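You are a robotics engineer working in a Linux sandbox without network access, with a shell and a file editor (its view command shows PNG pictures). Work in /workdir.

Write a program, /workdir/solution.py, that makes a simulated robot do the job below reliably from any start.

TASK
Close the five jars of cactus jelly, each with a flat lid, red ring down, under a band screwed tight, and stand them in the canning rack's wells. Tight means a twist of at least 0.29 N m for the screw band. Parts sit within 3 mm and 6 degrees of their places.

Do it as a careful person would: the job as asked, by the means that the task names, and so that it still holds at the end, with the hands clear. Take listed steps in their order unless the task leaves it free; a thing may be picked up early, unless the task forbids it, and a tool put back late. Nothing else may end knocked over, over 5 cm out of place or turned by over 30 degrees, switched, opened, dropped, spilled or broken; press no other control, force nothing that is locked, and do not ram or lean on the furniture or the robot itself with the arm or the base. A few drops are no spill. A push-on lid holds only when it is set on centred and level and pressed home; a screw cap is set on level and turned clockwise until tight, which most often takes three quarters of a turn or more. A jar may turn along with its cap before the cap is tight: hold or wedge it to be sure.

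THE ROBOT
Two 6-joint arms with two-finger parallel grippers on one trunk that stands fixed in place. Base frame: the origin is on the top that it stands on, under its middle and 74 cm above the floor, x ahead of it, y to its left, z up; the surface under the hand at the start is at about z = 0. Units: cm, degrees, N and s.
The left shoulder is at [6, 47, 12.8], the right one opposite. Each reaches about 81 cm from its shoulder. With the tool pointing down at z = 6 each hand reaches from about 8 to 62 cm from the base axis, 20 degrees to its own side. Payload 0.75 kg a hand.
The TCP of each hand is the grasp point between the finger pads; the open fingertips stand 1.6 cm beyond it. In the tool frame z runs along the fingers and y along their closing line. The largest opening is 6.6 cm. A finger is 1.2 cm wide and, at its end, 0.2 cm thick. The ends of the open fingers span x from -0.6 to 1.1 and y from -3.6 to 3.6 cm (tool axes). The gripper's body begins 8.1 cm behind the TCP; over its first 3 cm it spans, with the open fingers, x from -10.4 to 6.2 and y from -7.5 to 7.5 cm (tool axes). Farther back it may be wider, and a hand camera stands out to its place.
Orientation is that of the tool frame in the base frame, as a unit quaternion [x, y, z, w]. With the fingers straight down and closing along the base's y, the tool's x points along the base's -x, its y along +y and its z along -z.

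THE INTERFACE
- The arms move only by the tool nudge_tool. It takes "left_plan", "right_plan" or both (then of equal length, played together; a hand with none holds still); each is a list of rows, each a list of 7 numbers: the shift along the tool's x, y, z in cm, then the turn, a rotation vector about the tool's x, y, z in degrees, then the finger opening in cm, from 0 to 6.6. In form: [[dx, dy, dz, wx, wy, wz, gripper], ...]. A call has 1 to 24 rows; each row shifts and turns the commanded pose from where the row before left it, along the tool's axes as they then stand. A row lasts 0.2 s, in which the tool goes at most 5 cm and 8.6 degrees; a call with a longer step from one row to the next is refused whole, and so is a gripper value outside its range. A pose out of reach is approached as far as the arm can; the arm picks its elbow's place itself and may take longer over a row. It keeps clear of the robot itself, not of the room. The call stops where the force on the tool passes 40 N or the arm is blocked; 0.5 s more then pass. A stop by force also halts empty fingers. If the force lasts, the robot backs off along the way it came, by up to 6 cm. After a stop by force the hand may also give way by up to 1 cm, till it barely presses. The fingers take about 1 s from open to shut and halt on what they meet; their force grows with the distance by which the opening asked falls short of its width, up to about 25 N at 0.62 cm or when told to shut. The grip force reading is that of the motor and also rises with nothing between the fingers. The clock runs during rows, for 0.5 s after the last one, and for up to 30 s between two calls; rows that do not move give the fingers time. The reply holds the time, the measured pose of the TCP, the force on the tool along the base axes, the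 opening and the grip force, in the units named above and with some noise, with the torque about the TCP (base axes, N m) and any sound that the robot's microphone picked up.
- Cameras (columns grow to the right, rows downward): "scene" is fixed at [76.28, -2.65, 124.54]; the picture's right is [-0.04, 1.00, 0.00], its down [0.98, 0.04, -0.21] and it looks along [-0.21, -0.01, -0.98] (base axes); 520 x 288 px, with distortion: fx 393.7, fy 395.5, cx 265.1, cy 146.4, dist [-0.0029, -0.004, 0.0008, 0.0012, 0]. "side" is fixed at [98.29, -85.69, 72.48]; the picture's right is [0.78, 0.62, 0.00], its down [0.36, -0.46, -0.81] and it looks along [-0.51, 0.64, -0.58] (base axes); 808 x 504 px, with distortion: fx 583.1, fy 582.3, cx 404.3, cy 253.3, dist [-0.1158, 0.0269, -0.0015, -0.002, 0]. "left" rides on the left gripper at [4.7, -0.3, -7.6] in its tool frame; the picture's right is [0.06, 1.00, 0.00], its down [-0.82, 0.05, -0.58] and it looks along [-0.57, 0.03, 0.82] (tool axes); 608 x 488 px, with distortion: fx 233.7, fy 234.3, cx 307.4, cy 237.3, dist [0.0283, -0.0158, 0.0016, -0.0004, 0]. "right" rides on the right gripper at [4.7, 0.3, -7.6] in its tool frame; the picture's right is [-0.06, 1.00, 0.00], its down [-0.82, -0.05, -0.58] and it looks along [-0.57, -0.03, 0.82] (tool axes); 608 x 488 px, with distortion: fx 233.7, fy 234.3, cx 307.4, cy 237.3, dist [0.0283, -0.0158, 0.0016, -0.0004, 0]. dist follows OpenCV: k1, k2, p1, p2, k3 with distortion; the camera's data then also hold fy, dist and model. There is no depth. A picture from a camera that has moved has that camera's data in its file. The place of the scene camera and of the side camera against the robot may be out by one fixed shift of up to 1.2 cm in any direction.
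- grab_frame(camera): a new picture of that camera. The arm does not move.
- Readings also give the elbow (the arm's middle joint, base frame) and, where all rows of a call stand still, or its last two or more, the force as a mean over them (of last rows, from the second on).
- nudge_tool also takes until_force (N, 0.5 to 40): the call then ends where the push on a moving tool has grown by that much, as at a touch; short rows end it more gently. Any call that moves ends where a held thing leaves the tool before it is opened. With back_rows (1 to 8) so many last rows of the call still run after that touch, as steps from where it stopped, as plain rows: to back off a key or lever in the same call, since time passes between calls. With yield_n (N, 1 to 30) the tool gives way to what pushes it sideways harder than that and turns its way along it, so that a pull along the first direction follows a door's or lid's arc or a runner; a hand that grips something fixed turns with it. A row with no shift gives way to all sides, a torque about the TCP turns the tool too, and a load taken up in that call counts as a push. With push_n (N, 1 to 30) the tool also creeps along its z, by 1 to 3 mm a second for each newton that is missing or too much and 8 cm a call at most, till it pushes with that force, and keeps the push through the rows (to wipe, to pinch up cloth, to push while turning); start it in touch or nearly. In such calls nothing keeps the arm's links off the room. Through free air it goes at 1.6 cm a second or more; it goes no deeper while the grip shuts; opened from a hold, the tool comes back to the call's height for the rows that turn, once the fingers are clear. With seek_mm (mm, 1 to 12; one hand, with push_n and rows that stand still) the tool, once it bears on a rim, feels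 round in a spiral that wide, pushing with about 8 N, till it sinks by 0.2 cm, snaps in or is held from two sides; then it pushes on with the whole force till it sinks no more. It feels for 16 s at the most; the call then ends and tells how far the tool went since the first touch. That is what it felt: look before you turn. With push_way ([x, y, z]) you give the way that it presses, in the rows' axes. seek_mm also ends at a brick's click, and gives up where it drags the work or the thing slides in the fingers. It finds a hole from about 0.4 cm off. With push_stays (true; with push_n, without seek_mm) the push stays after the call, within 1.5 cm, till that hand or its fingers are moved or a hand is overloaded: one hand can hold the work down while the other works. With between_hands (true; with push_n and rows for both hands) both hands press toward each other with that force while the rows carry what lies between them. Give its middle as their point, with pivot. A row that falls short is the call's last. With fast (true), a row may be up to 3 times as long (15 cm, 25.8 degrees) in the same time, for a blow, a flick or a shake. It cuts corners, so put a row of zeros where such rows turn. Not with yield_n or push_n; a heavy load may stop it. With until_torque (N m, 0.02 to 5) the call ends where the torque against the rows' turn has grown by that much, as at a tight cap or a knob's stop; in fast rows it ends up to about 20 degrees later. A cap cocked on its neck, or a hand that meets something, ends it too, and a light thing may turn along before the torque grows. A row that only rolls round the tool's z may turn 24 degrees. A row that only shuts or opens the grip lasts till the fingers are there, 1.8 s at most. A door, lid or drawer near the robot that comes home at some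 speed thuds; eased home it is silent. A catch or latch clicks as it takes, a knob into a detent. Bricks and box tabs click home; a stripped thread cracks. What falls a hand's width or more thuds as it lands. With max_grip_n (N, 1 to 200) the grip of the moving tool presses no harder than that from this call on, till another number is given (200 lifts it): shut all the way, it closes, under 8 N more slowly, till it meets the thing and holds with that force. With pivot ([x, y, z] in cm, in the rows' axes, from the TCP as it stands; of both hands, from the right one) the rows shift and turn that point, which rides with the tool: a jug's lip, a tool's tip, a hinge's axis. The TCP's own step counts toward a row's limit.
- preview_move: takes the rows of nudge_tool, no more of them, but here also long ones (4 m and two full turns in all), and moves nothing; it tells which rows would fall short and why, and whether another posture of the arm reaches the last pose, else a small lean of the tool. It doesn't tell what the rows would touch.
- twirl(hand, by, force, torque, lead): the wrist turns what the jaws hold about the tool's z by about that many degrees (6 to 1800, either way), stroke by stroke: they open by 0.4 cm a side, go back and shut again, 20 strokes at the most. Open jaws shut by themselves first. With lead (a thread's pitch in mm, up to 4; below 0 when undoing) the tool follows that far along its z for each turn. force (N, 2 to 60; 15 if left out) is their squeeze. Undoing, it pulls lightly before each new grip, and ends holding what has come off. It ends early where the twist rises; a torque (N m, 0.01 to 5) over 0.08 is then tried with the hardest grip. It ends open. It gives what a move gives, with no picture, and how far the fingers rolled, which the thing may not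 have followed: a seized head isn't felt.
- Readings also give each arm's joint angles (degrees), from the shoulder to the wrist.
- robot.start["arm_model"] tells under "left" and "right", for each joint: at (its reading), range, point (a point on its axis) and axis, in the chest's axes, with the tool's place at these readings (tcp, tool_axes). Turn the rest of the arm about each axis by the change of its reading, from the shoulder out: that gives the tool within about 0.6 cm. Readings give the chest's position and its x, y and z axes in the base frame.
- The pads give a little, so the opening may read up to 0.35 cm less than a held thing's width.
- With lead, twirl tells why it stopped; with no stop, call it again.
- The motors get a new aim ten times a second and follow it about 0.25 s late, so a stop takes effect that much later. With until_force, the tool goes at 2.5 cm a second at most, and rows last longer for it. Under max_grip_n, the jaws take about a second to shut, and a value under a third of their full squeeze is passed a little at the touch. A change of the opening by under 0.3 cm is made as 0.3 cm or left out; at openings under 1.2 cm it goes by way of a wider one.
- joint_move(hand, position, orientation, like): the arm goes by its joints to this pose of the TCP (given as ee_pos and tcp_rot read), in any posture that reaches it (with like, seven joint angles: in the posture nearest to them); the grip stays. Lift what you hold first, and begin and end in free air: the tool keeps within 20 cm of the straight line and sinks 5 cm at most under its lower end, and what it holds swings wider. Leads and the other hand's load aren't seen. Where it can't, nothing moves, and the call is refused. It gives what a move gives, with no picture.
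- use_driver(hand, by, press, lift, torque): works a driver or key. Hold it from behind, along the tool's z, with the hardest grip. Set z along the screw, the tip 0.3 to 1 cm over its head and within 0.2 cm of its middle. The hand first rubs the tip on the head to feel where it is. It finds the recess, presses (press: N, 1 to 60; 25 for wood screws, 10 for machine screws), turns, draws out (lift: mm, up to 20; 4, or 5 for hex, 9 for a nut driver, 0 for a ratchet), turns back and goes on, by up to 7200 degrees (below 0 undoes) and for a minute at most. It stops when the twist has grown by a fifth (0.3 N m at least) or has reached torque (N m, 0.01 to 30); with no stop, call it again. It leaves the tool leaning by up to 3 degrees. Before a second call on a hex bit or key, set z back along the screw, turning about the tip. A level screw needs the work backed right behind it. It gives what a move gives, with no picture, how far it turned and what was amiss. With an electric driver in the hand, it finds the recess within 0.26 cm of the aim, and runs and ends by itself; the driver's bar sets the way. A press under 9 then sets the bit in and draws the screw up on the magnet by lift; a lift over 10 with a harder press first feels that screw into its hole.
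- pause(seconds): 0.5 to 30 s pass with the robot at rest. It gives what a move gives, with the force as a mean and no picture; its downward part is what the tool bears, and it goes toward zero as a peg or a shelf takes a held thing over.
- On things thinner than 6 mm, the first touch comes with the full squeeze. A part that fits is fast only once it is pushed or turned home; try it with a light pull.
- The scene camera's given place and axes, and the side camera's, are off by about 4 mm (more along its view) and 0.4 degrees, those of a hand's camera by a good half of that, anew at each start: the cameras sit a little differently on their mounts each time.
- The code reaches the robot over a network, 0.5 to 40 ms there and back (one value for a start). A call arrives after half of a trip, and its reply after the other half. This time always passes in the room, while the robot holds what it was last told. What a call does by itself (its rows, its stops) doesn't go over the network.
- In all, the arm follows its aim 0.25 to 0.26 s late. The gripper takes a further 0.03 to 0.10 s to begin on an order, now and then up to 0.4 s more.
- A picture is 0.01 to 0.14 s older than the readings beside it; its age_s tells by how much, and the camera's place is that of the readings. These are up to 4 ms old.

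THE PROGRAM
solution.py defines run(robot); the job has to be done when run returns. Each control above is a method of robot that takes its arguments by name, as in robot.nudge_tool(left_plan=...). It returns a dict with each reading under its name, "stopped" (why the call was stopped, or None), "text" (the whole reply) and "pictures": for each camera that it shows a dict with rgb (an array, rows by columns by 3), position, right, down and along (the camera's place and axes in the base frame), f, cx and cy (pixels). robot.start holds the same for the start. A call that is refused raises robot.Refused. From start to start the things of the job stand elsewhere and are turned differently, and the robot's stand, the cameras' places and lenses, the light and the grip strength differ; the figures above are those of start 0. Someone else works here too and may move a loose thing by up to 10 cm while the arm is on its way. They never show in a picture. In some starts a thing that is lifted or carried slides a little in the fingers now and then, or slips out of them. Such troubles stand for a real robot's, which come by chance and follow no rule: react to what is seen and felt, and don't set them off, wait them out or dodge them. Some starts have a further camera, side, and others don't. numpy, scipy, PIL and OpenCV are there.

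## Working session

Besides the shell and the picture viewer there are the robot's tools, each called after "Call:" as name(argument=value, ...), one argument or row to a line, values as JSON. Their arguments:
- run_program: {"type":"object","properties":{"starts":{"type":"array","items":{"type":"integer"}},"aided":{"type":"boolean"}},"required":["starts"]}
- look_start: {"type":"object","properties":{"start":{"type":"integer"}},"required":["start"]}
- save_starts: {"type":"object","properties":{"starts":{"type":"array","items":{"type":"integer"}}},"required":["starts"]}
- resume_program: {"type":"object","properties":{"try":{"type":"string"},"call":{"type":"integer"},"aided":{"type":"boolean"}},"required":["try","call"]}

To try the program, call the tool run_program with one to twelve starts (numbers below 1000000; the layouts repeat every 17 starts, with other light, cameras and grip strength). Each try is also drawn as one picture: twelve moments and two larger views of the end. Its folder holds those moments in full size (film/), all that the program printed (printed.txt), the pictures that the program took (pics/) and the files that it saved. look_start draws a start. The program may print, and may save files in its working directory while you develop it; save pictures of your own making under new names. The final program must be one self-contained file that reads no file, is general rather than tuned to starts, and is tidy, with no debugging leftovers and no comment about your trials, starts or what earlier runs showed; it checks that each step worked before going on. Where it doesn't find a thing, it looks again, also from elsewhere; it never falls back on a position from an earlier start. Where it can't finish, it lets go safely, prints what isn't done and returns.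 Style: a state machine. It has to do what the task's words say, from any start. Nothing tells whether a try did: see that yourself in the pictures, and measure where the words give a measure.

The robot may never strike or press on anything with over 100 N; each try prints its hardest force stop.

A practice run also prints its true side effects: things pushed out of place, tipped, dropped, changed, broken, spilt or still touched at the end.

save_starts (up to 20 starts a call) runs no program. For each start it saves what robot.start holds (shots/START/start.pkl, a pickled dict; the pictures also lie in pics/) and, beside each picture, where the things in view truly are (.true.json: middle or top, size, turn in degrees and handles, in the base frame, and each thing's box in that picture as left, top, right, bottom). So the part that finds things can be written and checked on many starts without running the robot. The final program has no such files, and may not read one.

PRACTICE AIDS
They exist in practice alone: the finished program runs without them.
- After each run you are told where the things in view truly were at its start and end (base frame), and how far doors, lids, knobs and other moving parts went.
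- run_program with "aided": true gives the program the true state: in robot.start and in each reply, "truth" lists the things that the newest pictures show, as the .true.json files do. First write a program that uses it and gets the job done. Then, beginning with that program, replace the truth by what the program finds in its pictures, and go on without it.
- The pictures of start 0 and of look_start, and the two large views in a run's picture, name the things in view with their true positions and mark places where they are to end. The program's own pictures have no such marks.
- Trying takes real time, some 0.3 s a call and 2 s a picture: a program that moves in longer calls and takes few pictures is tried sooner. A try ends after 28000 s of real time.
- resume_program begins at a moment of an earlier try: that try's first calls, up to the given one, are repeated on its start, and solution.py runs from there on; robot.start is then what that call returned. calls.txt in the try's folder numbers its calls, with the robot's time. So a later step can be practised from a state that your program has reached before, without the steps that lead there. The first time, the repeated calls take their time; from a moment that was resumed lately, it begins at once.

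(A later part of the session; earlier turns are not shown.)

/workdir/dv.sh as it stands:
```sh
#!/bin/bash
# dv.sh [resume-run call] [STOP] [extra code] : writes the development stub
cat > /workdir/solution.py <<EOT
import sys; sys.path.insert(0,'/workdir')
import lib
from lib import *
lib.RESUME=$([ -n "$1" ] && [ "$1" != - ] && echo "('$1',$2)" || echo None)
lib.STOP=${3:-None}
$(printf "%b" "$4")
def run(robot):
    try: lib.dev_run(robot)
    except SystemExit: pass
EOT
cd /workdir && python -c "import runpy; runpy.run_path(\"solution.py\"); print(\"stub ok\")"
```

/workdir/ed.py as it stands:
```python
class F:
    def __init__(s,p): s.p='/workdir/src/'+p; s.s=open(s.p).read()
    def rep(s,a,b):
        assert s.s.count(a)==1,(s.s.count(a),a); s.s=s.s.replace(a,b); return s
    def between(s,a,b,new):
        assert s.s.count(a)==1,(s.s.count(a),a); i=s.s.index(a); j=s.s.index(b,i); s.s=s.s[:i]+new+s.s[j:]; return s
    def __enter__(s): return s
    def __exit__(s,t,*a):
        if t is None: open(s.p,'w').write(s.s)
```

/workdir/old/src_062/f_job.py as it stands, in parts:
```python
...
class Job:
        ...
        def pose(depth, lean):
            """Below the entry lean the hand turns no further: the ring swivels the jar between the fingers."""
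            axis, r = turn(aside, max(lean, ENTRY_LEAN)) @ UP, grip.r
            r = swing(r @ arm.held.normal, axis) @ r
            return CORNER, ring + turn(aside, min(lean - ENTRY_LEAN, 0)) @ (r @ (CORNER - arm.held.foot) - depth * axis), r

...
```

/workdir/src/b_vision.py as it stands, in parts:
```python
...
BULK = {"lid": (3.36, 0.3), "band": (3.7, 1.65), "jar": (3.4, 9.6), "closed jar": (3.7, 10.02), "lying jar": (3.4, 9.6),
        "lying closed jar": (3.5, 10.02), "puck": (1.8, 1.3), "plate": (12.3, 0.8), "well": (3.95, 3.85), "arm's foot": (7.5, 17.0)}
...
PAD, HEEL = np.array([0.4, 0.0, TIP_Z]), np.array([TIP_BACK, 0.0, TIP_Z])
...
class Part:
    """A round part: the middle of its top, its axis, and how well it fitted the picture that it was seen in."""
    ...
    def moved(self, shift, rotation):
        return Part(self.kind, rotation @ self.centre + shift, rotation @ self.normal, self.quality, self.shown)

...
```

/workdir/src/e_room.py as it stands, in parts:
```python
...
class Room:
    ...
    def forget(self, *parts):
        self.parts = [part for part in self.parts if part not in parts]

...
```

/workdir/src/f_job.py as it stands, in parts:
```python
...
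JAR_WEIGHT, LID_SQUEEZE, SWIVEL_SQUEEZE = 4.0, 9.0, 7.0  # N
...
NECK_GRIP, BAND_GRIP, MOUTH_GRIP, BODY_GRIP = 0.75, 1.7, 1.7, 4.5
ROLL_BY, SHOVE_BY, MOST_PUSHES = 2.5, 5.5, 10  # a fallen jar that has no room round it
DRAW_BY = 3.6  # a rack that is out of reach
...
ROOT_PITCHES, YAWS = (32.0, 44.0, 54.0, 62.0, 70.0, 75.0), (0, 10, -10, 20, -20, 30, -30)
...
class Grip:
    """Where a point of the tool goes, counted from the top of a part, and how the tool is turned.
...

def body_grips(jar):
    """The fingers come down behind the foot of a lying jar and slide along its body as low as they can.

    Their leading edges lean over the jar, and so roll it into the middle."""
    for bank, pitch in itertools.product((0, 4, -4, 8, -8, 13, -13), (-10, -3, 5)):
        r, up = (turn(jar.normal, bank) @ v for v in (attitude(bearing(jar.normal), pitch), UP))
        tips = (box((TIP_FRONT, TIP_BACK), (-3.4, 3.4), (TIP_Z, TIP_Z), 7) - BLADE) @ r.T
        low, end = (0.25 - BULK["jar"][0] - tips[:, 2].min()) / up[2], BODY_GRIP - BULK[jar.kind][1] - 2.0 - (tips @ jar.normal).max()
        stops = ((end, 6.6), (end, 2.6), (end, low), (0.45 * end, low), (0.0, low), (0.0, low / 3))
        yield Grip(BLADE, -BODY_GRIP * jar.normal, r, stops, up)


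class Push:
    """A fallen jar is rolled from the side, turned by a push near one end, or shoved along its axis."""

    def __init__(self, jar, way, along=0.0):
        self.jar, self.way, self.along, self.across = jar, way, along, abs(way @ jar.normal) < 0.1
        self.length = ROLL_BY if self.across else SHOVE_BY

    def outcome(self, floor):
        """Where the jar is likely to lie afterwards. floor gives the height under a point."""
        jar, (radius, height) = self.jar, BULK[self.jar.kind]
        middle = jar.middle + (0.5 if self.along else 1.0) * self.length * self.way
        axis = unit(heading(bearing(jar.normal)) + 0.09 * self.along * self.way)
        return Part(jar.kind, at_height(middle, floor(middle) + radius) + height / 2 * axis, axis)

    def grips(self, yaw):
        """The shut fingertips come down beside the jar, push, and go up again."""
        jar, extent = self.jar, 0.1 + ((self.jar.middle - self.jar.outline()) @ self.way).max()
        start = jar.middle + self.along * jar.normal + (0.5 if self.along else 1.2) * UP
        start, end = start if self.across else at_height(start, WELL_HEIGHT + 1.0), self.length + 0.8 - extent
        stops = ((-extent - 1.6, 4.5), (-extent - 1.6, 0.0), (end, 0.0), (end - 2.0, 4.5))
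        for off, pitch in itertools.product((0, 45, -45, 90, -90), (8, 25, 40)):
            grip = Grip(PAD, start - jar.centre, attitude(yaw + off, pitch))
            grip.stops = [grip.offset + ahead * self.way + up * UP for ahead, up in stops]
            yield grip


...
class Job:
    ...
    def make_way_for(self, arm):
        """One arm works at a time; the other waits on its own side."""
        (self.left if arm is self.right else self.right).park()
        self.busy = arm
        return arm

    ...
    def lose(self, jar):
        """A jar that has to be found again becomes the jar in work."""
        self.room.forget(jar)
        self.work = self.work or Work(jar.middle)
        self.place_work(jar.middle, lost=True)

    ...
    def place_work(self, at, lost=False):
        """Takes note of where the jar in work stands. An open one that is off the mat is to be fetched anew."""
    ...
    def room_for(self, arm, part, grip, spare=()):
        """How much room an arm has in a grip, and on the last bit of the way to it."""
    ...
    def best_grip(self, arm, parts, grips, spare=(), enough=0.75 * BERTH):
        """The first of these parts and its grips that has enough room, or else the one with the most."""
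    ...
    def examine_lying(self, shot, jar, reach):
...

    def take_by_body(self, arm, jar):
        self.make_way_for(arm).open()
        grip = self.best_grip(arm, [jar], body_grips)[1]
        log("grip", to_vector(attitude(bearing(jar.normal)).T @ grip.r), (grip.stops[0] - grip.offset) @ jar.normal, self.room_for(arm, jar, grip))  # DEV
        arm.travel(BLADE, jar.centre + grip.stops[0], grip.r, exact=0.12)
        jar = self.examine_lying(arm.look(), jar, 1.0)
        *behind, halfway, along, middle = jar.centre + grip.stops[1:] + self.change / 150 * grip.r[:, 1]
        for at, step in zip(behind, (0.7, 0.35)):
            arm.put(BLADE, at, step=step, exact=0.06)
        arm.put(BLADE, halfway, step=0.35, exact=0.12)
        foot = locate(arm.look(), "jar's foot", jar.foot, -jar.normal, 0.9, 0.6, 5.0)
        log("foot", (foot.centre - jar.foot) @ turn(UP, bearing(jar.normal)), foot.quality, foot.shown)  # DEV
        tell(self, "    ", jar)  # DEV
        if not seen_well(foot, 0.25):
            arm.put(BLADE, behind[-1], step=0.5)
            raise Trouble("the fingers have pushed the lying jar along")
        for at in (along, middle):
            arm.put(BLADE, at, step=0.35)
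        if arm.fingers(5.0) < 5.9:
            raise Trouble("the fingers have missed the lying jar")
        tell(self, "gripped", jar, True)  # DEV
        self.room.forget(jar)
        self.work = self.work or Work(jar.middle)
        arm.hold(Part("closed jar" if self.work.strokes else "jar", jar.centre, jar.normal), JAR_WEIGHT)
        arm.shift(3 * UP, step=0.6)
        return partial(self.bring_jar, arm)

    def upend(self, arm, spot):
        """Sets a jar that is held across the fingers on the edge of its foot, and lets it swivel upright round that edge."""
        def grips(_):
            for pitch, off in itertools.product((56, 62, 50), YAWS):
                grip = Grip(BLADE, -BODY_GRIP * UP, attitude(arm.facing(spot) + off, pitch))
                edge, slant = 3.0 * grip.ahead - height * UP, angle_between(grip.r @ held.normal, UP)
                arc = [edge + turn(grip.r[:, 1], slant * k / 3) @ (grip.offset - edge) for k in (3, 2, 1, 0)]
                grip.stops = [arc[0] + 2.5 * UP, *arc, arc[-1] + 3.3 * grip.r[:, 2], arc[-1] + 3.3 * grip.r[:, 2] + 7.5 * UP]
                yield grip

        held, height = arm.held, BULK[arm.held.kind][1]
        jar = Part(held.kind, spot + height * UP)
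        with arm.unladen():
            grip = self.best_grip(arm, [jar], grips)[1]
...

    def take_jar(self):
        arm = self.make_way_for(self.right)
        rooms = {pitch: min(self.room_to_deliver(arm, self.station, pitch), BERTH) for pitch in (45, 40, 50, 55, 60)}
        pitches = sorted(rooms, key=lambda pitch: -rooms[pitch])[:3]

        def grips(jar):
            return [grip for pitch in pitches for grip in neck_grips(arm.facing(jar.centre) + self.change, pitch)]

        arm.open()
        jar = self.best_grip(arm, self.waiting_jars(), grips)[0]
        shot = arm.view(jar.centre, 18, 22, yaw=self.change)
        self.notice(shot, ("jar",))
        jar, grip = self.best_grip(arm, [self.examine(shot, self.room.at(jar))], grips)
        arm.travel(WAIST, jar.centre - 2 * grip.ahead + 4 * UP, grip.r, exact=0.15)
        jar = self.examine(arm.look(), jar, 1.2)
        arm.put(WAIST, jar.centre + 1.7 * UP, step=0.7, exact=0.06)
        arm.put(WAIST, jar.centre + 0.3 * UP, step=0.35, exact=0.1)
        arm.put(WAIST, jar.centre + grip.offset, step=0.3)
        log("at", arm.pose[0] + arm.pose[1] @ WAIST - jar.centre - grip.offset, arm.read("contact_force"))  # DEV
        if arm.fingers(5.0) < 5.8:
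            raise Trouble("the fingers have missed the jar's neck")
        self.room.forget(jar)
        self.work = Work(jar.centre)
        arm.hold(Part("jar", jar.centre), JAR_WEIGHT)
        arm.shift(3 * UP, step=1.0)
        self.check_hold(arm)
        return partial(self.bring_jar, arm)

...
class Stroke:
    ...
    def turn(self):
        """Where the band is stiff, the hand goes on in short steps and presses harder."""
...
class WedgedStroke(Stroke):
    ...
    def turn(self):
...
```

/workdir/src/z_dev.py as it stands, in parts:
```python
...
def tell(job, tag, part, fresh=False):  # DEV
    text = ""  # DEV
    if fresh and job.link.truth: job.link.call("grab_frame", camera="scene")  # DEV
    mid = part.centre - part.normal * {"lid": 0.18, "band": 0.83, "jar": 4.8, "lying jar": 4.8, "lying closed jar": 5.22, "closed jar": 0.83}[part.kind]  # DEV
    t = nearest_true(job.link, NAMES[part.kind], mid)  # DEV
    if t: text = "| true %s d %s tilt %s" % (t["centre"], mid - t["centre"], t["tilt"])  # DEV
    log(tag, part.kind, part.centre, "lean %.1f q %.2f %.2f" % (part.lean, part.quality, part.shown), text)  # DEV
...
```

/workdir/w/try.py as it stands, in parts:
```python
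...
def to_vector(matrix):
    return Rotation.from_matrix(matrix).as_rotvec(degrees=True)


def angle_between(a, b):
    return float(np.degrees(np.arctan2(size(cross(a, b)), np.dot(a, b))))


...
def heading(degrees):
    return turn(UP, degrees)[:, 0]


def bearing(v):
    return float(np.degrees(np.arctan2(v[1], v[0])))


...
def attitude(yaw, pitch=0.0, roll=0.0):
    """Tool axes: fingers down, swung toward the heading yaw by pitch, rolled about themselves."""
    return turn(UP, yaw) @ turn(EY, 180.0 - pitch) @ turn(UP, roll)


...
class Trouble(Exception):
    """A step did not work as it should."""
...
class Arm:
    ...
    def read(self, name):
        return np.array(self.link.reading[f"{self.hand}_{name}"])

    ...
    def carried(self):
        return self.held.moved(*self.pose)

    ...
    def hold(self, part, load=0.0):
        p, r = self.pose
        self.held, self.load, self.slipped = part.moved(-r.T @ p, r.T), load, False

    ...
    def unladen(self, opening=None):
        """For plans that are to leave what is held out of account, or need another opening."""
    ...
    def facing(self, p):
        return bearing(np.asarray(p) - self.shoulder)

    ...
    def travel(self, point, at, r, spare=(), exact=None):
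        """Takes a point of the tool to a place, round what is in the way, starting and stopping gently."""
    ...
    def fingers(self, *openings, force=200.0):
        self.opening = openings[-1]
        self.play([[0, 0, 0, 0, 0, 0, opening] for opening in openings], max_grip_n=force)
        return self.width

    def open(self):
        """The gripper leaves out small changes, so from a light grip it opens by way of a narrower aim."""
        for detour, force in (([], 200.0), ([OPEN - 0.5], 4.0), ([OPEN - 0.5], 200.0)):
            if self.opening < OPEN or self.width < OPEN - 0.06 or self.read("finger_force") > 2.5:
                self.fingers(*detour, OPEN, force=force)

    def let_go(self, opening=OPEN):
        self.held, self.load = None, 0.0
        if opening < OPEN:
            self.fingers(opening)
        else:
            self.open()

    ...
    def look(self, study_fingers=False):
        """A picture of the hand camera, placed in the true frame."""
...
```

```bash
cd /workdir && grep -n "PAD\b.*=\|BLADE\|^BULK\|^TIP\|^FINGER\|^PALM" src/[a-e]*.py | cut -c1-220 | head -20; sed -n 325,385p src/f_job.py; cat src/z_dev.py | cut -c1-220; grep -n "class Part" -A42 src/*.py | cut -c1-200
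```

```text
src/b_vision.py:8:BULK = {"lid": (3.36, 0.3), "band": (3.7, 1.65), "jar": (3.4, 9.6), "closed jar": (3.7, 10.02), "lying jar": (3.4, 9.6),
src/b_vision.py:35:TIP_Z, TIP_FRONT, TIP_BACK, TIP_THICK = 1.56, -0.09, 0.88, 0.21
src/b_vision.py:37:PAD, HEEL = np.array([0.4, 0.0, TIP_Z]), np.array([TIP_BACK, 0.0, TIP_Z])
src/b_vision.py:40:BLADE = np.array([0.7, 0.0, -0.44])  # and here they take its body
src/b_vision.py:312:    (p, r), edges, pivot = shot.tool, edges_of(held.kind, True), PAD if held.kind == "band" else WAIST
src/c_arm.py:14:PALM = np.vstack([box((-2.5, 2.5), (-7.5, 7.5), (-8.1, -11.1)), box((-10.4, -6.0), (-2.2, 2.2), (-8.0, -12.0)),
src/c_arm.py:16:FINGER = np.vstack([box((-2.0, 2.35), (0.75, 4.3), (-5.6, -8.0)), *(
        return shot

    def top_in(self, shot, reach):
        """The top of the jar in work, if a picture shows it standing within this reach of its last place."""
        jar, others = self.work, [*self.stowed.values(), *self.loose("jar")]
        self.room.hide_card(shot)
        kinds, heights = ("band",) if jar.tight else KINDS, (11.0, 13.6) if jar.lost else (jar.centre[2] + 0.4,)
        for height in heights:
            tops = [top for top in parts_in(shot, kinds, height) if apart(top.centre, jar.centre) < reach
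                    and -0.7 < top.centre[2] - self.room.support(top.centre) - JAR_HEIGHT < 2.9
                    and (not jar.lost or top.quality > 0.52 and top.shown > 0.6)
                    and all(apart(top.centre, other.centre) > 5 for other in others)]
            if tops:
                return min(tops, key=lambda top: apart(top.centre, jar.centre))

    def top_of_work(self, arm):
        """The part that is uppermost on the jar in work, and the picture that shows it."""
        jar = self.work
        for distance, pitch in ((15, 20), (26, 15)):
            shot = arm.view(jar.centre, distance, pitch, yaw=self.change)
            if top := self.top_in(shot, 12):
                log("work shows", top.kind, "off %.2f rise %.2f lean %.1f" % (apart(top.centre, jar.centre), top.centre[2] - jar.centre[2], top.lean))  # DEV
                tell(self, "top", top)  # DEV
                return top, shot
        jar.lost = True
        raise Trouble("the jar in work is not seen")

    def place_work(self, at, lost=False):
        """Takes note of where the jar in work stands. An open one that is off the mat is to be fetched anew."""
        jar = self.work
        jar.centre, jar.normal, jar.lost = at_height(at, (self.room.floor if lost else self.room.support)(at) + JAR_HEIGHT), UP, lost
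        self.room.forget(jar)
        self.room.parts.append(jar)
        if jar.top == "jar" and not lost and self.room.mat.inside(at, MAT_SIZE) < 2.5:
            self.work = None

    # ------------------------------------------------------------ planning

    def room_for(self, arm, part, grip, spare=()):
        """How much room an arm has in a grip, and on the last bit of the way to it."""
        least = np.inf
        for stop in grip.stops:
            if (q := arm.posture(grip.point, part.centre + stop, grip.r)) is None:
                return -np.inf
            least = min(least, arm.room_at(q, (part, *spare)), arm.ease(q))
        return least

    def best_grip(self, arm, parts, grips, spare=(), enough=0.75 * BERTH):
        """The first of these parts and its grips that has enough room, or else the one with the most."""
        tried = []
        for part in parts:
            for grip in grips(part):
                tried.append((self.room_for(arm, part, grip, spare), part, grip))
                if tried[-1][0] > enough:
                    return part, grip
        gap, part, grip = max(tried, key=lambda option: option[0], default=(-1, None, None))
        log("  ! little room", arm.hand, "%.2f" % gap)  # DEV
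        if gap < -min(0.1 * self.setbacks, 0.4):
            raise Trouble(f"the {arm.hand} hand has no room to take the next part" if tried else "a part is missing")
        return part, grip

import pickle, time, glob as _glob  # DEV
np.set_printoptions(precision=2, suppress=True, linewidth=200)  # DEV
RESUME, STOP, T0, LINK, SHOTS = None, None, time.time(), [None], []  # DEV
NAMES = {"lid": "flat lid", "band": "screw band", "jar": "jelly jar", "closed jar": "screw band", "lying jar": "jelly jar", "lying closed jar": "jelly jar"}  # DEV
def log(*a):  # DEV
    with open("log.txt", "a") as f: _print(LINK[0].count if LINK[0] else 0, *a, file=f)  # DEV
import builtins; _print = builtins.print  # DEV
def print(*a):  # DEV
    log(*a)  # DEV
    if not str(a[0]).startswith("  !"): _print(LINK[0].count if LINK[0] else 0, *a)  # DEV
def keep(arm, shot):  # DEV
    SHOTS.append((arm.link.count, arm.hand, shot.origin, shot.axes, shot.tool, shot.q, arm.width, shot.focal, shot.middle, shot.dist, arm.held and (arm.held.kind, arm.held.centre, arm.held.normal)))  # DEV
    pickle.dump(SHOTS, open("shots.pkl", "wb"))  # DEV
def nearest_true(link, name, at):  # DEV
    return min([t for t in link.truth or [] if t["name"] == name], key=lambda t: size(np.array(t["centre"]) - at), default=None)  # DEV
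def tell(job, tag, part, fresh=False):  # DEV
    text = ""  # DEV
    if fresh and job.link.truth: job.link.call("grab_frame", camera="scene")  # DEV
    mid = part.centre - part.normal * {"lid": 0.18, "band": 0.83, "jar": 4.8, "lying jar": 4.8, "lying closed jar": 5.22, "closed jar": 0.83}[part.kind]  # DEV
    t = nearest_true(job.link, NAMES[part.kind], mid)  # DEV
    if t: text = "| true %s d %s tilt %s" % (t["centre"], mid - t["centre"], t["tilt"])  # DEV
    log(tag, part.kind, part.centre, "lean %.1f q %.2f %.2f" % (part.lean, part.quality, part.shown), text)  # DEV
def angles(stroke):  # DEV
    link = stroke.arm.link  # DEV
    if not link.truth or not WATCH: return ""  # DEV
    link.call("grab_frame", camera="side" if "side" in WATCH else "scene")  # DEV
    j, b = nearest_true(link, "jelly jar", stroke.centre), nearest_true(link, "screw band", stroke.centre)  # DEV
    return "jar %s %s band %s %s" % (j["centre"], j["yaw"], b["centre"], b["yaw"])  # DEV
WATCH = ""  # DEV
def checkpoint(job, state):  # DEV
    LINK[0] = job.link  # DEV
    name = getattr(state, "func", state).__name__  # DEV
    log("==", name, "t %.0f real %.0f" % (job.link.reading["t"], time.time() - T0))  # DEV
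    robot, reading = job.link.robot, job.link.reading  # DEV
    plays = [a.__dict__.pop("play", None) for a in (job.left, job.right)]  # DEV
    job.link.robot, job.link.reading = None, {k: v for k, v in reading.items() if k != "pictures"}  # DEV
    known = [a.known for a in (job.left, job.right)]  # DEV
    job.left.known = job.right.known = (None, None)  # DEV
    pickle.dump((job, state), open("state_%d.pkl" % job.link.count, "wb"))  # DEV
    job.link.robot, job.link.reading = robot, reading  # DEV
    for a, play in zip((job.left, job.right), plays): a.__dict__.update({"play": play} if play else {})  # DEV
    if STOP and STOP(job, name): raise SystemExit  # DEV
def dev_run(robot):  # DEV
    if not RESUME: return run(robot)  # DEV
    job, state = pickle.load(open(sorted(_glob.glob("/workdir/runs/%s*/state_%d.pkl" % RESUME))[0], "rb"))  # DEV
    job.link.robot, job.link.truth = robot, robot.start.get("truth")  # DEV
    if not hasattr(job, "feel"): job.feel = Feel(); job.feel.twists = job.free_twists  # DEV
    if job.work and not hasattr(job.work, "twists"): job.work.twists, job.work.wedged = [], False  # DEV
    job.__dict__.setdefault("pushed_from", [])  # DEV
    if EDIT: state = EDIT(job) or state  # DEV
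    job.run(state)  # DEV
EDIT, HALT, PROBES = None, False, None  # DEV
def trace(job, arm, kind):  # DEV
    inner = arm.play  # DEV
    def play(rows, **options):  # DEV
        inner(rows, **options)  # DEV
        F, (p, r) = arm.read("contact_force"), arm.pose  # DEV
        job.link.call("grab_frame", camera=arm.hand)  # DEV
        t = nearest_true(job.link, NAMES[kind], p)  # DEV
        log("   ~ corner", p + r @ HEEL, "F", F, "w", arm.width, arm.read("finger_force"), "rows", len(rows), t and (t["centre"], t["tilt"]), [u["centre"] for u in job.link.truth if "rack" in u["name"]])  # DEV
    arm.play = play  # DEV
src/b_vision.py:209:class Part:
src/b_vision.py-210-    """A round part: the middle of its top, its axis, and how well it fitted the picture that it was seen in."""
src/b_vision.py-211-
src/b_vision.py-212-    def __init__(self, kind, centre, normal=UP, quality=0.0, shown=0.0):
src/b_vision.py-213-        self.kind, self.centre, self.normal = kind, np.array(centre, float), np.array(normal, float)
src/b_vision.py-214-        self.quality, self.shown = quality, shown
src/b_vision.py-215-
src/b_vision.py-216-    @property
src/b_vision.py-217-    def lean(self):
src/b_vision.py-218-        return angle_between(self.normal, UP)
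src/b_vision.py-219-
src/b_vision.py-220-    @property
src/b_vision.py-221-    def foot(self):
src/b_vision.py-222-        return self.centre - BULK[self.kind][1] * self.normal
src/b_vision.py-223-
src/b_vision.py-224-    @property
src/b_vision.py-225-    def middle(self):
src/b_vision.py-226-        return (self.centre + self.foot) / 2
src/b_vision.py-227-
src/b_vision.py-228-    def moved(self, shift, rotation):
src/b_vision.py-229-        return Part(self.kind, rotation @ self.centre + shift, rotation @ self.normal, self.quality, self.shown)
src/b_vision.py-230-
src/b_vision.py-231-    def outline(self):
src/b_vision.py-232-        radius, height = BULK[self.kind]
src/b_vision.py-233-        levels = np.linspace(self.centre, self.foot, int(height / 3) + 2)
src/b_vision.py-234-        return (levels[:, None] + radius * spokes(self.normal, 16)).reshape(-1, 3)
src/b_vision.py-235-
src/b_vision.py-236-    def distance(self, points):
src/b_vision.py-237-        radius, height = BULK[self.kind]
src/b_vision.py-238-        along = (points - self.centre) @ self.normal
src/b_vision.py-239-        out = np.linalg.norm(points - self.centre - along[:, None] * self.normal, axis=1) - radius
src/b_vision.py-240-        return beyond(np.c_[out, np.abs(along + height / 2) - height / 2])
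src/b_vision.py-241-
src/b_vision.py-242-
src/b_vision.py-243-def beyond(excess):
src/b_vision.py-244-    """The distance from a solid, given how far points lie beyond each pair of its faces."""
src/b_vision.py-245-    return np.linalg.norm(np.maximum(excess, 0), axis=1) + np.minimum(excess.max(1), 0)
src/b_vision.py-246-
src/b_vision.py-247-
src/b_vision.py-248-def edges_of(kind, from_side=False):
src/b_vision.py-249-    flank = FLANK if kind == "closed jar" or kind == "jar" and from_side else []
src/b_vision.py-250-    return EDGES[kind] + [(radius, height - BULK[kind][1], *rest) for radius, height, *rest in flank]
src/b_vision.py-251-
```

```bash
cd /workdir && sed -n 208,325p src/f_job.py | cut -c1-200; sed -n 445,467p src/f_job.py; sed -n 30,48p src/b_vision.py
```

```text
    def domain(self, arm):
        """The fixture that an arm takes its parts from, and their kinds."""
        return (self.room.mat, ("lid", "band")) if arm is self.left else (self.room.board, ("jar",))

    def loose(self, kind):
        return [part for part in self.room.of_kind(kind) if part is not self.work]

    def missing(self, kind):
        """How many parts of a kind must be lying loose without being known."""
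        used = self.work is not None and KINDS.index(kind) <= KINDS.index(self.work.top)
        held = kind != "jar" and self.left.held is not None and self.left.held.kind == kind
        lying = len(self.loose("lying jar")) if kind == "jar" else 0
        return WELLS - len(self.stowed) - used - held - lying - len(self.loose(kind))

    def notice(self, shot, kinds):
        """Takes note of the loose parts that a picture shows near by. One too many is one that has been moved."""
        self.room.hide_card(shot)
        taken = [jar for jar in (self.work, *self.stowed.values()) if jar]
        found = [part for part in parts_in(shot, kinds, USUAL_TOP[kinds[0]] - 0.5) if part.shown > 0.55
                 and size(part.centre - shot.origin) < 40 and all(apart(part.centre, jar.centre) > 6 for jar in taken)
                 and (part.kind != "jar" or abs(part.foot[2] - self.room.support(part.centre)) < 1.8)]
        new = [part for part in found if all(apart(part.centre, known.centre) > 3.5 for known in self.loose(part.kind))]
        for part in found:
            self.room.learn(part)
        for part in new:
            tell(self, "new", part)  # DEV
            unseen = [known for known in self.loose(part.kind) if known not in found and apart(known.centre, part.centre) < 12]
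            if unseen and self.missing(part.kind) < 0:
                self.room.forget(min(unseen, key=lambda known: apart(known.centre, part.centre)))
        if "jar" in kinds and self.missing("jar") > 0:
            for jar in self.lying_in(shot, "lying jar", taken):
                tell(self, "new", jar)  # DEV
                self.room.learn(jar)

    def lose(self, jar):
        """A jar that has to be found again becomes the jar in work."""
        self.room.forget(jar)
        self.work = self.work or Work(jar.middle)
        self.place_work(jar.middle, lost=True)

    def lying_in(self, shot, kind, taken):
        shot = shot.copy()
        for jar in (*taken, *self.loose("jar")):
            shot.hide_ahead(jar.outline(), 3)
        return lying_jars_in(shot, kind, self.room.floor)

    def search(self, arm):
        """Looks over an arm's side of the top, from place after place, till all its parts are known."""
        fixture, kinds = self.domain(arm)
        for ahead, outward in SEARCH:
            if max(map(self.missing, kinds)) > 0:
                place = fixture.world([ahead, outward * np.sign(arm.shoulder[1]), USUAL_TOP[kinds[0]] - 1])
                if shot := self.make_way_for(arm).try_view(place, 22, 10 if ahead > -20 else -4, yaw=self.change):
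                    self.notice(shot, kinds)

    def calibrate(self, arm):
        """Learns the errors of an arm's readings, and where its parts are. Gives the rack's turn."""
        room, (fixture, kinds) = self.room, self.domain(arm)
        axes = turn(UP, arm.facing(fixture.origin))
        middle = at_height(arm.shoulder, USUAL_TOP[kinds[0]]) + min(apart(arm.shoulder, fixture.origin), 45) * axes[:, 0]
        shots = [arm.view(middle + axes @ [ahead, aside, 0], *pose, study_fingers=True) for ahead, aside, *pose in VIEWS]
        for shot in shots:
            room.hide_card(shot)
        adjust(arm, shots, kinds)
        rack = room.rack
        for distance, pitch in ((24, 25), (20, 46)):
            shot = arm.view(at_height(rack.origin, WELL_HEIGHT), distance, pitch)
            rack = find_rack(shot, rack, 4.0)
            for k, well in wells_in(shot, rack).items():
                arm.note(shot, ("well", k), wells_of(rack)[k] - rack.origin + room.rack.origin, well)
        places = arm.model.calibrate()
        wells = {key[1]: at for key, at in places.items() if key[0] == "well"}
        if len(wells) < 3:
            raise Trouble("the rack's wells are not seen")
        log("calibrated", arm.hand, len(arm.model.sightings), arm.model.error, arm.model.fitness, len(wells), rack.yaw)  # DEV
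        arm.park()
        for key, at in places.items():
            if key[0] in kinds:
                room.learn(Part(key[0], at))
        return rack_through(wells, np.ones(len(wells)), rack).yaw

    def examine(self, shot, part, reach=2.5):
        """Finds a part again in a picture from close by. Where it is gone, notes what is seen instead."""
        found = locate_tilted(shot, locate(shot, part.kind, part.centre, part.normal, reach, 0.6 * reach, 8.0))
        self.room.forget(part)
        tell(self, "examine", found)  # DEV
        if seen_well(found) and abs(found.centre[2] - part.centre[2]) < 1.8:
            if reach < 2 or kind_by_colour(shot, found.centre, found.normal) in (part.kind, None):
                return self.room.learn(found)
        self.notice(shot, ("jar",) if part.kind == "jar" else ("lid", "band"))
        raise Trouble(f"the {part.kind} is not where it was")

    def measure_hold(self, arm, shot):
        """Finds how a part sits in the fingers, where it may have slid or swivelled, and masks it in the picture."""
        (p, r), held, fits = shot.tool, arm.held, []
        guess = held.moved(p, r)
        searches = [partial(locate_held, shot, held, 0.6, 6), partial(locate_held, shot, held, 1.5, 36)]
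        if held.kind in ("lid", "band"):
            searches.insert(0, lambda: locate(shot, held.kind, guess.centre, guess.normal, 1.2, 0.8, 10.0).moved(-r.T @ p, r.T))
        for search in searches:
            found = search()
            log("hold", found.kind, "q %.2f %.2f" % (found.quality, found.shown), "moved", r @ (found.centre - held.centre), "%.1f" % angle_between(found.normal, held.normal), "w", arm.width, arm.read
            unmoved = size(found.centre - held.centre) < 0.35 and angle_between(found.normal, held.normal) < 4
            fits += [found] if seen_well(found, 0.45 if arm.load else 0.22 if unmoved else 0.34) and arm.touches(found) else []
            if fits and fits[-1].quality > 0.45:
                break
        if fits:
            arm.held = max(fits, key=lambda fit: fit.quality - 0.07 * size(fit.centre - held.centre)
                           - 0.002 * angle_between(fit.normal, held.normal))
            tell(self, "hold", arm.held.moved(p, r))  # DEV
            shot.hide(arm.held.moved(p, r).outline(), 4)
        return bool(fits)

    def check_hold(self, arm):
        shot = arm.look()
        if not (arm.gripping and (self.measure_hold(arm, shot) or arm.load)):
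            raise Trouble(f"the {arm.held.kind} does not sit in the fingers as it should")
        return shot
    def bands_near(self, spot):
        return [band for band in self.loose("band") if apart(band.centre, spot) < 8.5]

    def free_spot(self, arm):
        """The spot of an arm's mat or board with the most room round it."""
        fixture, extent, room, reach = (self.room.mat, MAT_SIZE, 11.0, 42) if arm is self.left else (self.room.board, BOARD_SIZE, 18.0, 48)
        spots = fixture.world(box(*np.outer(np.array(extent) / 2 - 4.6, [-1, 1]), (MAT_TOP, MAT_TOP)))
        others = [self.station, self.station + 2 * EY, self.room.rack.origin, *(part.middle for part in self.room.parts)]
        return max(spots, key=lambda spot: min(room, *(apart(spot, at) for at in others)) - 0.03 * abs(apart(spot, arm.shoulder) - reach))

    def carrying_attitude(self, arm, place):
        """The tool's axes for setting down what it holds, from the side that has room; a jar may lean a little for reach."""
        held, options = arm.held, []
        level = levelled(arm.pose[1], held)
        yaw, top = arm.facing(place) - bearing(cross(level[:, 1], UP)), Part(held.kind, place + BULK[held.kind][1] * UP)
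        for lean, off in itertools.product((0, 3, 6) if arm.load else (0,), (*YAWS, 40, -40)):
            grip = Grip(held.centre, 0 * UP, turn(UP, yaw + off) @ turn(level[:, 1], -lean) @ level)
            with arm.unladen():
                options.append((min(self.room_for(arm, top, grip, [self.work]), 0.75 * BERTH) - 0.2 * lean, grip.r))
        return max(options, key=lambda option: option[0])[1]

    # ------------------------------------------------------------ getting ready

         (3.1, 0.75, 0.0, NEAR, GREY, 0), (3.1, 0.75, 0.0, NEAR, RED, -1), (2.7, 0.7, 0.7, NEAR, GREY, 0)]

PLATE_RADIUS = 10.2

# A finger in the tool frame, y counted outward from its pad.
TIP_Z, TIP_FRONT, TIP_BACK, TIP_THICK = 1.56, -0.09, 0.88, 0.21
FRONT_EDGE, BACK_EDGE = np.array([-1.09, 0.30, -3.0]), np.array([0.30, 0.64, -1.5])
PAD, HEEL = np.array([0.4, 0.0, TIP_Z]), np.array([TIP_BACK, 0.0, TIP_Z])
# The open fingertips are too close for a jar, but the fingers' back edges spread: here they fit its neck, and its band.
WAIST, ROOT = np.array([1.28, 0.0, -0.44]), np.array([1.88, 0.0, -3.44])
BLADE = np.array([0.7, 0.0, -0.44])  # and here they take its body


def jelly_share(colours):
    """Even behind the glass's reflections, jelly is less green than wood, board or label."""
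    r, g, b = np.moveaxis(colours, -1, 0)
    return np.clip((r + b - 2 * g) / (r + b + 2 * g + 60) / 0.1 - 0.2, 0, 1)
```

```bash
cd /workdir && cat > p.py <<'EOF'
from ed import F
with F('f_job.py') as f:
    f.between("def body_grips(jar):", "class Push:", '''def body_grips(jar):
    """A lying jar is wider than the fingertips open, so they pinch it from above, a little short of its axis."""
    for pitch, bank in itertools.product((0, 7, -7, 14, -14), (0, 8, -8, 16, -16, 25, -25)):
        r, up = (turn(jar.normal, bank) @ v for v in (attitude(bearing(jar.normal), pitch), UP))
        yield Grip(PAD, PINCH * up - BODY_GRIP * jar.normal, r, ((0.0, 5.0), (0.0, 1.6), (0.0, 0.0)), up)


''')
    f.rep("ROLL_BY, SHOVE_BY,", "PINCH = 1.05  # how far short of a jar's axis the open fingertips meet its body\nROLL_BY, SHOVE_BY,")
    f.between("    def take_by_body(self, arm, jar):", "    def take_jar(self):", '''    def take_by_body(self, arm, jar):
        """One fingertip may land on the jar before the other. Shutting them brings it to the middle, and then they get deeper."""
        self.make_way_for(arm).open()
        grip = self.best_grip(arm, [jar], body_grips)[1]
        arm.travel(PAD, jar.centre + grip.stops[0], grip.r, exact=0.12)
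        jar = self.examine_lying(arm.look(), jar, 1.0)
        grip = self.best_grip(arm, [jar], body_grips)[1]
        log("grip", to_vector(attitude(bearing(jar.normal)).T @ grip.r), self.room_for(arm, jar, grip))  # DEV
        above, at = jar.centre + grip.stops[1:]
        arm.put(PAD, above, grip.r, step=0.6, exact=0.06)
        self.lose(jar)
        for press in (0.2, 0.3, 0.6, 0.9):
            arm.put(PAD, at + press * grip.r[:, 2], step=0.25, learn=False)
            log("down", (arm.pose[0] + arm.pose[1] @ PAD - at) @ grip.r, arm.read("contact_force"))  # DEV
            width = arm.fingers(5.0)
            log("shut", (arm.pose[0] + arm.pose[1] @ PAD - at) @ grip.r, arm.read("contact_force"), width)  # DEV
            if width > 6.42:
                break
            arm.open()
        else:
            raise Trouble("the fingers get no hold of the lying jar")
        tell(self, "gripped", jar, True)  # DEV
        self.room.forget(self.work)
        axis = jar.normal @ grip.r
        arm.hold(Part("closed jar" if self.work.strokes else "jar", PAD - grip.offset @ grip.r, axis).moved(*arm.pose), JAR_WEIGHT)
        arm.put(PAD, at + 2.5 * UP, step=0.4, learn=False)
        tell(self, "lifted", arm.carried, True); log("w", arm.width)  # DEV
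        if not arm.gripping:
            raise Trouble("the lying jar has slipped from the fingers")
        return partial(self.bring_jar, arm)

    def upend(self, arm, spot):
        """Sets a jar that is pinched by its body on the edge of its foot, and lets it swivel upright round that edge."""
        def grips(_):
            for pitch, off in itertools.product((62, 56, 50), YAWS):
                grip = Grip(PAD, -BODY_GRIP * UP - PINCH * heading(arm.facing(spot) + off), attitude(arm.facing(spot) + off, pitch))
                edge, slant = 3.0 * grip.ahead - height * UP, angle_between(grip.r @ held.normal, UP)
                arc = [edge + turn(grip.r[:, 1], slant * k / 3) @ (grip.offset - edge) for k in (3, 2, 1, 0)]
                grip.stops = [arc[0] + 2.5 * UP, *arc, arc[-1] - 2.2 * grip.ahead, arc[-1] - 3.0 * grip.ahead + 6.0 * UP]
                yield grip

        held, height = arm.held, BULK[arm.held.kind][1]
        jar = Part(held.kind, spot + height * UP)
        with arm.unladen():
            grip = self.best_grip(arm, [jar], grips)[1]
        above, *arc, off_it, clear = jar.centre + grip.stops
        arm.travel(PAD, above, grip.r, exact=0.2)
        tell(self, "slanted", arm.carried, True); log("w", arm.width, "lean", arm.carried.lean)  # DEV
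        arm.put(PAD, arc[0] - 0.3 * UP, step=0.35, learn=False)
        arm.load = 0.0
        arm.fingers(5.0, force=SWIVEL_SQUEEZE)
        for at in arc[1:]:
            arm.put(PAD, at - 0.2 * UP, step=0.3, learn=False)
            log("swivel", arm.pose[0] + arm.pose[1] @ PAD - at, arm.read("contact_force"), arm.width, arm.read("finger_force"))  # DEV
            tell(self, "swivel", jar, True)  # DEV
        arm.let_go()
        self.place_work(spot)
        arm.put(PAD, off_it, step=0.4, learn=False)
        arm.put(PAD, clear, step=0.6)
        tell(self, "upright", jar, True)  # DEV

''')
with F('b_vision.py') as f:
    f.rep("BLADE = np.array([0.7, 0.0, -0.44])  # and here they take its body\n", "")
EOF
python p.py && grep -n BLADE src/*.py; ./dv.sh 095_start231 1015 "lambda job,name: name in ('take_closed_jar','tighten','take_jar','take_lid')"
```

```text
stub ok
```

Call:
resume_program(
  try="095_start231",
  call=1015,
  aided=true,
)

```text
start 231: the program ran to its end; ended at 1932 s after 166 calls; force stops 0; side effects: none; picture: runs/104_start231/film.png
truly, at the start (base frame, cm): canning rack middle [54.2, -10.1, 1.9], turned -92.0 degrees; jelly jar middle [51.4, -40.3, 5.8], turned -9.0 degrees; flat lid middle [62.5, 12.6, 2.4], turned 89.0 degrees; jelly jar middle [66.1, -33.6, 5.8], turned -104.0 degrees; flat lid middle [62.7, 23.0, 2.4], turned 89.0 degrees; jelly jar middle [50.6, -28.2, 5.8], turned -177.0 degrees; flat lid middle [62.8, 33.4, 2.4], turned 89.0 degrees; jelly jar middle [48.5, -52.7, 5.8], turned -41.0 degrees; flat lid middle [63.0, 43.8, 2.4], turned 89.0 degrees; jelly jar middle [39.7, -29.9, 5.8], turned 45.0 degrees; flat lid middle [51.6, 18.0, 2.4], turned 89.0 degrees; screw band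 middle [40.5, 12.9, 1.8], turned 89.0 degrees; screw band middle [37.3, 22.1, 1.8], turned -100.0 degrees; screw band middle [51.7, 30.5, 1.8], turned 68.0 degrees; screw band middle [37.9, 46.8, 1.7], turned 27.0 degrees; screw band middle [53.0, 42.6, 1.8], turned -62.0 degrees
truly, at the end (base frame, cm): canning rack middle [54.2, -10.2, 1.9], turned -92.0 degrees; jelly jar middle [42.2, 10.6, 5.8], turned 108.0 degrees; flat lid middle [56.6, -18.2, 10.4], turned 7.0 degrees; jelly jar middle [47.4, -14.7, 5.6], turned -130.0 degrees; flat lid middle [47.4, -14.7, 10.4], turned 12.0 degrees; jelly jar middle [62.4, -10.6, 5.6], turned 107.0 degrees; flat lid middle [42.1, 10.6, 10.6], turned 139.0 degrees; jelly jar middle [48.5, -52.7, 5.8], turned -41.0 degrees; flat lid middle [63.0, 43.8, 2.4], turned 89.0 degrees; jelly jar middle [56.6, -18.2, 5.6], turned -15.0 degrees; flat lid middle [62.5, -10.6, 10.4], turned 1.0 degrees; screw band middle [56.6, -18.2, 10.0], turned -64.0 degrees; screw band middle [62.4, -10.6, 10.0], turned 84.0 degrees; screw band middle [47.4, -14.7, 10.0], turned -115.0 degrees; screw band middle [37.8, 47.0, 1.7], turned 27.0 degrees; screw band middle [42.2, 10.6, 10.2], turned -116.0 degrees
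1046 Trouble: stopped in row 5 (left hand): the held thing left the tool
1060 Trouble: stopped in row 5 (left hand): the held thing left the tool
1083 Trouble: stopped in row 22 (left hand): the held thing left the tool
1103 Trouble: stopped in row 5 (left hand): the held thing left the tool
1124 Trouble: stopped in row 8 (left hand): the held thing left the tool
1143 Trouble: stopped in row 5 (left hand): the held thing left the tool
```

```bash
cd /workdir && ls runs | tail -3 && cat runs/104_start231/log.txt | cut -c1-230 | head -130
```

```text
102_start231
103_start231
104_start231
1015 == find_work t 1651 real 1
1017 look left [45.87  5.75  4.  ] None
1017 found lying closed jar [44.78 -0.65  7.8 ] lean 60.1 q 0.54 1.00 | true [45.1, 3.6, 5.1] d [-0.54  0.27  0.1 ] tilt 61
1017 == stand_up t 1655 real 8
1019 lying lying closed jar [44.77 -0.63  7.74] lean 60.4 q 0.60 1.00 | true [45.1, 3.6, 5.1] d [-0.54  0.3   0.07] tilt 61
1019 == push_clear t 1661 real 13
1019 push [ 1.    0.05 -0.  ] 0.0 gain 0.62 (True, 0.9202572819789785)
1019 push [ 1.    0.05 -0.  ] 3.7 gain 0.42 (True, 0.7175386806254866)
1019 push [ 1.    0.05 -0.  ] -3.7 gain -0.16 (True, 0.13783657369096275)
1019 push [-1.   -0.05  0.  ] 0.0 gain 0.73 (True, 1.028933205296254)
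1019 push [-1.   -0.05  0.  ] 3.7 gain 0.33 (True, 0.6305514008668318)
1019 push [-1.   -0.05  0.  ] -3.7 gain 0.62 (True, 0.9202572819789789)
1019 push [ 0.05 -1.    0.  ] 0.0 gain -1.02 (True, -0.7163825791394371)
1019 push [-0.05  1.   -0.  ] 0.0 gain 1.38 (True, 1.5251956783047633)
1023 pushed left [-0.    0.07 -0.15] [ 1.2 -1.6  2.5]
1026 pushed left [-2.67 -3.49  2.08] [  3.  -20.6   5.7]
1027 pushed left [-0.56 -0.17  0.02] [-6.1  9.5  0.2]
1027 == find_work t 1691 real 64
1030 look left [44.32  9.21  4.  ] None
1030 found lying closed jar [38.63 -0.84  3.5 ] lean 90.0 q 0.59 1.00 | true [42.0, 3.4, 3.5] d [-0.55  0.15  0.  ] tilt 88
1030 == stand_up t 1696 real 73
1033 lying lying closed jar [38.82 -0.83  3.5 ] lean 90.0 q 0.47 1.00 | true [42.0, 3.4, 3.5] d [-0.41  0.19  0.  ] tilt 88
1033 == take_by_body t 1701 real 77
1036 lying lying closed jar [38.74 -1.11  3.5 ] lean 90.0 q 0.57 1.00 | true [42.0, 3.4, 3.5] d [-0.46 -0.1   0.  ] tilt 88
1036 grip [-8.  0.  0.] 2.6056469010284253
1043 down [-0.02 -0.16 -0.11] [-0.9  0.6  6.6]
1044 shut [-0.03 -0.15 -0.08] [0.4 0.3 7.3] 6.55
1045 gripped lying closed jar [38.74 -1.11  3.5 ] lean 90.0 q 0.57 1.00 | true [42.1, 3.4, 3.5] d [-0.56 -0.1   0.  ] tilt 88
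1046   ! stop 1046 ['left_ee_pos: [41.49, 2.87, 7.83]', 'left_contact_force: [1.6, -3.0, 0.9]', 'left_gripper_width: 5.04', 'left_elbow: [20.99, 28.0, 31.5]', "left joints allow a turn about the tool's z of: [100.0, -240.0]", 'sto
1046 Trouble: stopped in row 5 (left hand): the held thing left the tool
1046 == regroup t 1717 real 91
1048 == next_step t 1720 real 94
1048 == find_work t 1720 real 94
1050 look left [41.42  2.99  4.  ] None
1050 found lying closed jar [39.2 -1.   3.5] lean 90.0 q 0.54 1.00 | true [42.3, 3.2, 3.5] d [-0.34  0.24  0.  ] tilt 88
1050 == stand_up t 1724 real 98
1052 lying lying closed jar [39.12 -0.91  3.5 ] lean 90.0 q 0.53 1.00 | true [42.3, 3.2, 3.5] d [-0.4   0.31  0.  ] tilt 88
1052 == take_by_body t 1727 real 101
1055 lying lying closed jar [39.1  -1.38  3.5 ] lean 90.0 q 0.55 1.00 | true [42.3, 3.2, 3.5] d [-0.41 -0.17  0.  ] tilt 88
1055 grip [-8.  0.  0.] 2.2476682285614014
1057 down [-0.21  0.04 -0.16] [-0.3 -1.4  6.7]
1058 shut [-0.21  0.05 -0.13] [ 1.3 -4.2 10. ] 6.53
1059 gripped lying closed jar [39.1  -1.38  3.5 ] lean 90.0 q 0.55 1.00 | true [42.6, 3.0, 3.5] d [-0.71  0.03  0.  ] tilt 89
1060   ! stop 1060 ['left_ee_pos: [42.04, 2.49, 8.07]', 'left_contact_force: [1.9, -1.8, 0.7]', 'left_gripper_width: 5.02', 'left_elbow: [21.3, 27.8, 31.01]', "left joints allow a turn about the tool's z of: [100.0, -240.0]", 'sto
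1060 Trouble: stopped in row 5 (left hand): the held thing left the tool
1060 == regroup t 1739 real 112
1062 == next_step t 1742 real 115
1062 == find_work t 1742 real 115
1064 look left [41.98  2.57  4.  ] None
1064 found lying closed jar [40.  -1.3  3.5] lean 90.0 q 0.49 1.00 | true [43.1, 2.8, 3.5] d [-0.41  0.38  0.  ] tilt 88
1064 == stand_up t 1746 real 123
1066 lying lying closed jar [39.77 -1.35  3.5 ] lean 90.0 q 0.47 0.98 | true [43.1, 2.8, 3.5] d [-0.58  0.28  0.  ] tilt 88
1066 == take_by_body t 1752 real 127
1069 lying lying closed jar [39.77 -1.73  3.5 ] lean 90.0 q 0.52 1.00 | true [43.1, 2.8, 3.5] d [-0.53 -0.12  0.  ] tilt 88
1069 grip [-8. -0. -0.] 1.7351900862262806
1076 down [-0.16 -0.   -0.38] [-0.3 -1.1  6.3]
1077 shut [-0.16  0.02 -0.29] [-4.7  3.6  5. ] 6.47
1078 gripped lying closed jar [39.77 -1.73  3.5 ] lean 90.0 q 0.52 1.00 | true [43.2, 2.7, 3.5] d [-0.63 -0.02  0.  ] tilt 88
1080 lifted closed jar [39.82 -1.64  6.4 ] lean 90.0 q 0.00 0.00 | true [40.9, -0.6, 8.3] d [-0.64 -0.34 -1.9 ] tilt 49
1080 w 6.43
1080 == bring_jar t 1768 real 143
1080 route 6.2 False 4 0.30
1083   ! stop 1083 ['left_ee_pos: [46.36, 11.3, 15.65]', 'left_contact_force: [-0.9, 1.5, -0.8]', 'left_gripper_width: 5.0', 'left_elbow: [15.0, 33.39, 38.7]', "left joints allow a turn about the tool's z of: [220.0, -120.0]", 'st
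1083 Trouble: stopped in row 22 (left hand): the held thing left the tool
1083 == regroup t 1781 real 164
1084 == next_step t 1782 real 165
1084 == find_work t 1782 real 165
1086 look left [46.97 11.3   4.  ] None
1090 look left [51.85 11.72  3.4 ] None
1090 found lying closed jar [57.45  7.27  4.5 ] lean 90.0 q 0.47 1.00 | true [53.7, 10.3, 4.5] d [-0.53 -0.04  0.  ] tilt 88
1090 == stand_up t 1797 real 186
1092 lying lying closed jar [57.64  7.24  4.5 ] lean 90.0 q 0.46 1.00 | true [53.7, 10.3, 4.5] d [-0.41 -0.18  0.  ] tilt 88
1092 == take_by_body t 1803 real 190
1092   ! little room left 0.96
1096 lying lying closed jar [57.42  7.33  4.5 ] lean 90.0 q 0.48 0.86 | true [53.7, 10.3, 4.5] d [-0.61 -0.06  0.  ] tilt 88
1096   ! little room left 1.07
1096 grip [ 24.87 -13.78  -3.05] 1.0714578434824993
1100 down [-0.04 -0.59  0.22] [ 2.4 -3.2  3.8]
1101 shut [-0.04 -0.59  0.24] [-6.7  3.5  3.3] 6.53
1102 gripped lying closed jar [57.42  7.33  4.5 ] lean 90.0 q 0.48 0.86 | true [53.4, 9.8, 4.5] d [-0.31  0.44  0.  ] tilt 89
1103   ! stop 1103 ['left_ee_pos: [55.08, 10.56, 8.9]', 'left_contact_force: [3.8, -2.0, 0.6]', 'left_gripper_width: 5.02', 'left_elbow: [29.3, 34.61, 28.29]', "left joints allow a turn about the tool's z of: [160.0, -180.0]", 'st
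1103 Trouble: stopped in row 5 (left hand): the held thing left the tool
1103 == regroup t 1817 real 206
1105 == next_step t 1820 real 208
1105 == find_work t 1820 real 208
1107 look left [53.27  9.69  4.  ] None
1107 found lying closed jar [56.73  6.4   4.5 ] lean 90.0 q 0.49 1.00 | true [53.0, 9.2, 4.4] d [-0.56  0.16  0.1 ] tilt 90
1107 == stand_up t 1823 real 215
1109 lying lying closed jar [56.76  6.3   4.5 ] lean 90.0 q 0.50 1.00 | true [53.0, 9.2, 4.4] d [-0.53  0.07  0.1 ] tilt 90
1109 == take_by_body t 1828 real 219
1109   ! little room left 1.05
1114 lying lying closed jar [56.88  6.26  4.5 ] lean 90.0 q 0.42 1.00 | true [53.0, 9.2, 4.4] d [-0.51 -0.11  0.1 ] tilt 90
1114   ! little room left 1.25
1114 grip [ 24.87 -13.78  -3.05] 1.250826050018082
1118 down [ 0.   -0.09  0.12] [-5.8  3.9  4. ]
1119 shut [-0.06 -0.1   0.14] [ 2.5 -0.8  6.2] 6.55
1120 gripped lying closed jar [56.88  6.26  4.5 ] lean 90.0 q 0.42 1.00 | true [53.0, 9.1, 4.4] d [-0.51 -0.01  0.1 ] tilt 91
1122 lifted closed jar [56.88  6.48  6.47] lean 90.2 q 0.00 0.00 | true [56.8, 7.1, 6.7] d [-0.62 -0.17 -0.22] tilt 85
1122 w 6.51
1122 == bring_jar t 1843 real 235
1122 route 6.2 True 12 0.36
1124   ! stop 1124 ['left_ee_pos: [54.09, 11.03, 11.67]', 'left_contact_force: [-1.8, 0.5, 0.1]', 'left_gripper_width: 5.04', 'left_elbow: [27.3, 33.78, 30.41]', "left joints allow a turn about the tool's z of: [180.0, -160.0]", '
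1124 Trouble: stopped in row 8 (left hand): the held thing left the tool
1124 == regroup t 1851 real 250
1126 == next_step t 1854 real 252
1126 == find_work t 1854 real 252
1128 look left [52.47 10.39  4.  ] None
1128 found lying closed jar [58.71  4.94  3.5 ] lean 90.0 q 0.52 1.00 | true [53.9, 6.2, 4.0] d [-0.3  -0.19 -0.5 ] tilt 93
1128 == stand_up t 1856 real 255
1130 lying lying closed jar [58.5   4.96  3.5 ] lean 90.0 q 0.55 1.00 | true [53.9, 6.2, 4.0] d [-0.49 -0.07 -0.5 ] tilt 93
1130 == take_by_body t 1859 real 258
1133 lying lying closed jar [58.63  4.87  3.5 ] lean 90.0 q 0.48 0.98 | true [53.9, 6.2, 4.0] d [-0.39 -0.35 -0.5 ] tilt 93
1133 grip [ 24.87 -13.78  -3.05] 2.352443812275677
1140 down [-0.26  0.03 -0.39] [-3.9  5.   6.2]
1141 shut [-0.31 -0.   -0.33] [ 2.5  0.6 10.8] 6.53
1142 gripped lying closed jar [58.63  4.87  3.5 ] lean 90.0 q 0.48 0.98 | true [54.0, 6.0, 3.9] d [-0.49 -0.15 -0.4 ] tilt 93
1143   ! stop 1143 ['left_ee_pos: [55.56, 6.8, 8.73]', 'left_contact_force: [-2.3, 1.2, -1.1]', 'left_gripper_width: 5.02', 'left_elbow: [27.41, 32.69, 29.31]', "left joints allow a turn about the tool's z of: [190.0, -150.0]", 's
1143 Trouble: stopped in row 5 (left hand): the held thing left the tool
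1143 == regroup t 1874 real 277
1145 == next_step t 1877 real 279
1145 == find_work t 1877 real 279
1147 look left [54.01  5.55  4.  ] None
1147 found lying closed jar [58.79  5.37  3.5 ] lean 90.0 q 0.62 1.00 | true [54.2, 5.5, 3.5] d [-0.62  0.17  0.  ] tilt 88
1147 == stand_up t 1880 real 283
1149 lying lying closed jar [58.89  5.31  3.5 ] lean 90.0 q 0.54 1.00 | true [54.2, 5.5, 3.5] d [-0.53  0.06  0.  ] tilt 88
1149 == take_by_body t 1882 real 285
1152 lying lying closed jar [58.58  5.35  3.5 ] lean 90.0 q 0.57 1.00 | true [54.2, 5.5, 3.5] d [-0.84  0.09  0.  ] tilt 88
1152 grip [24.97 -6.89 -1.53] 1.7079997540541847
1157 down [-0.14 -0.12  0.07] [-13.5   8.8  -1.2]
1158 shut [-0.17 -0.16  0.09] [-13.9   9.2  -0.2] 6.51
```

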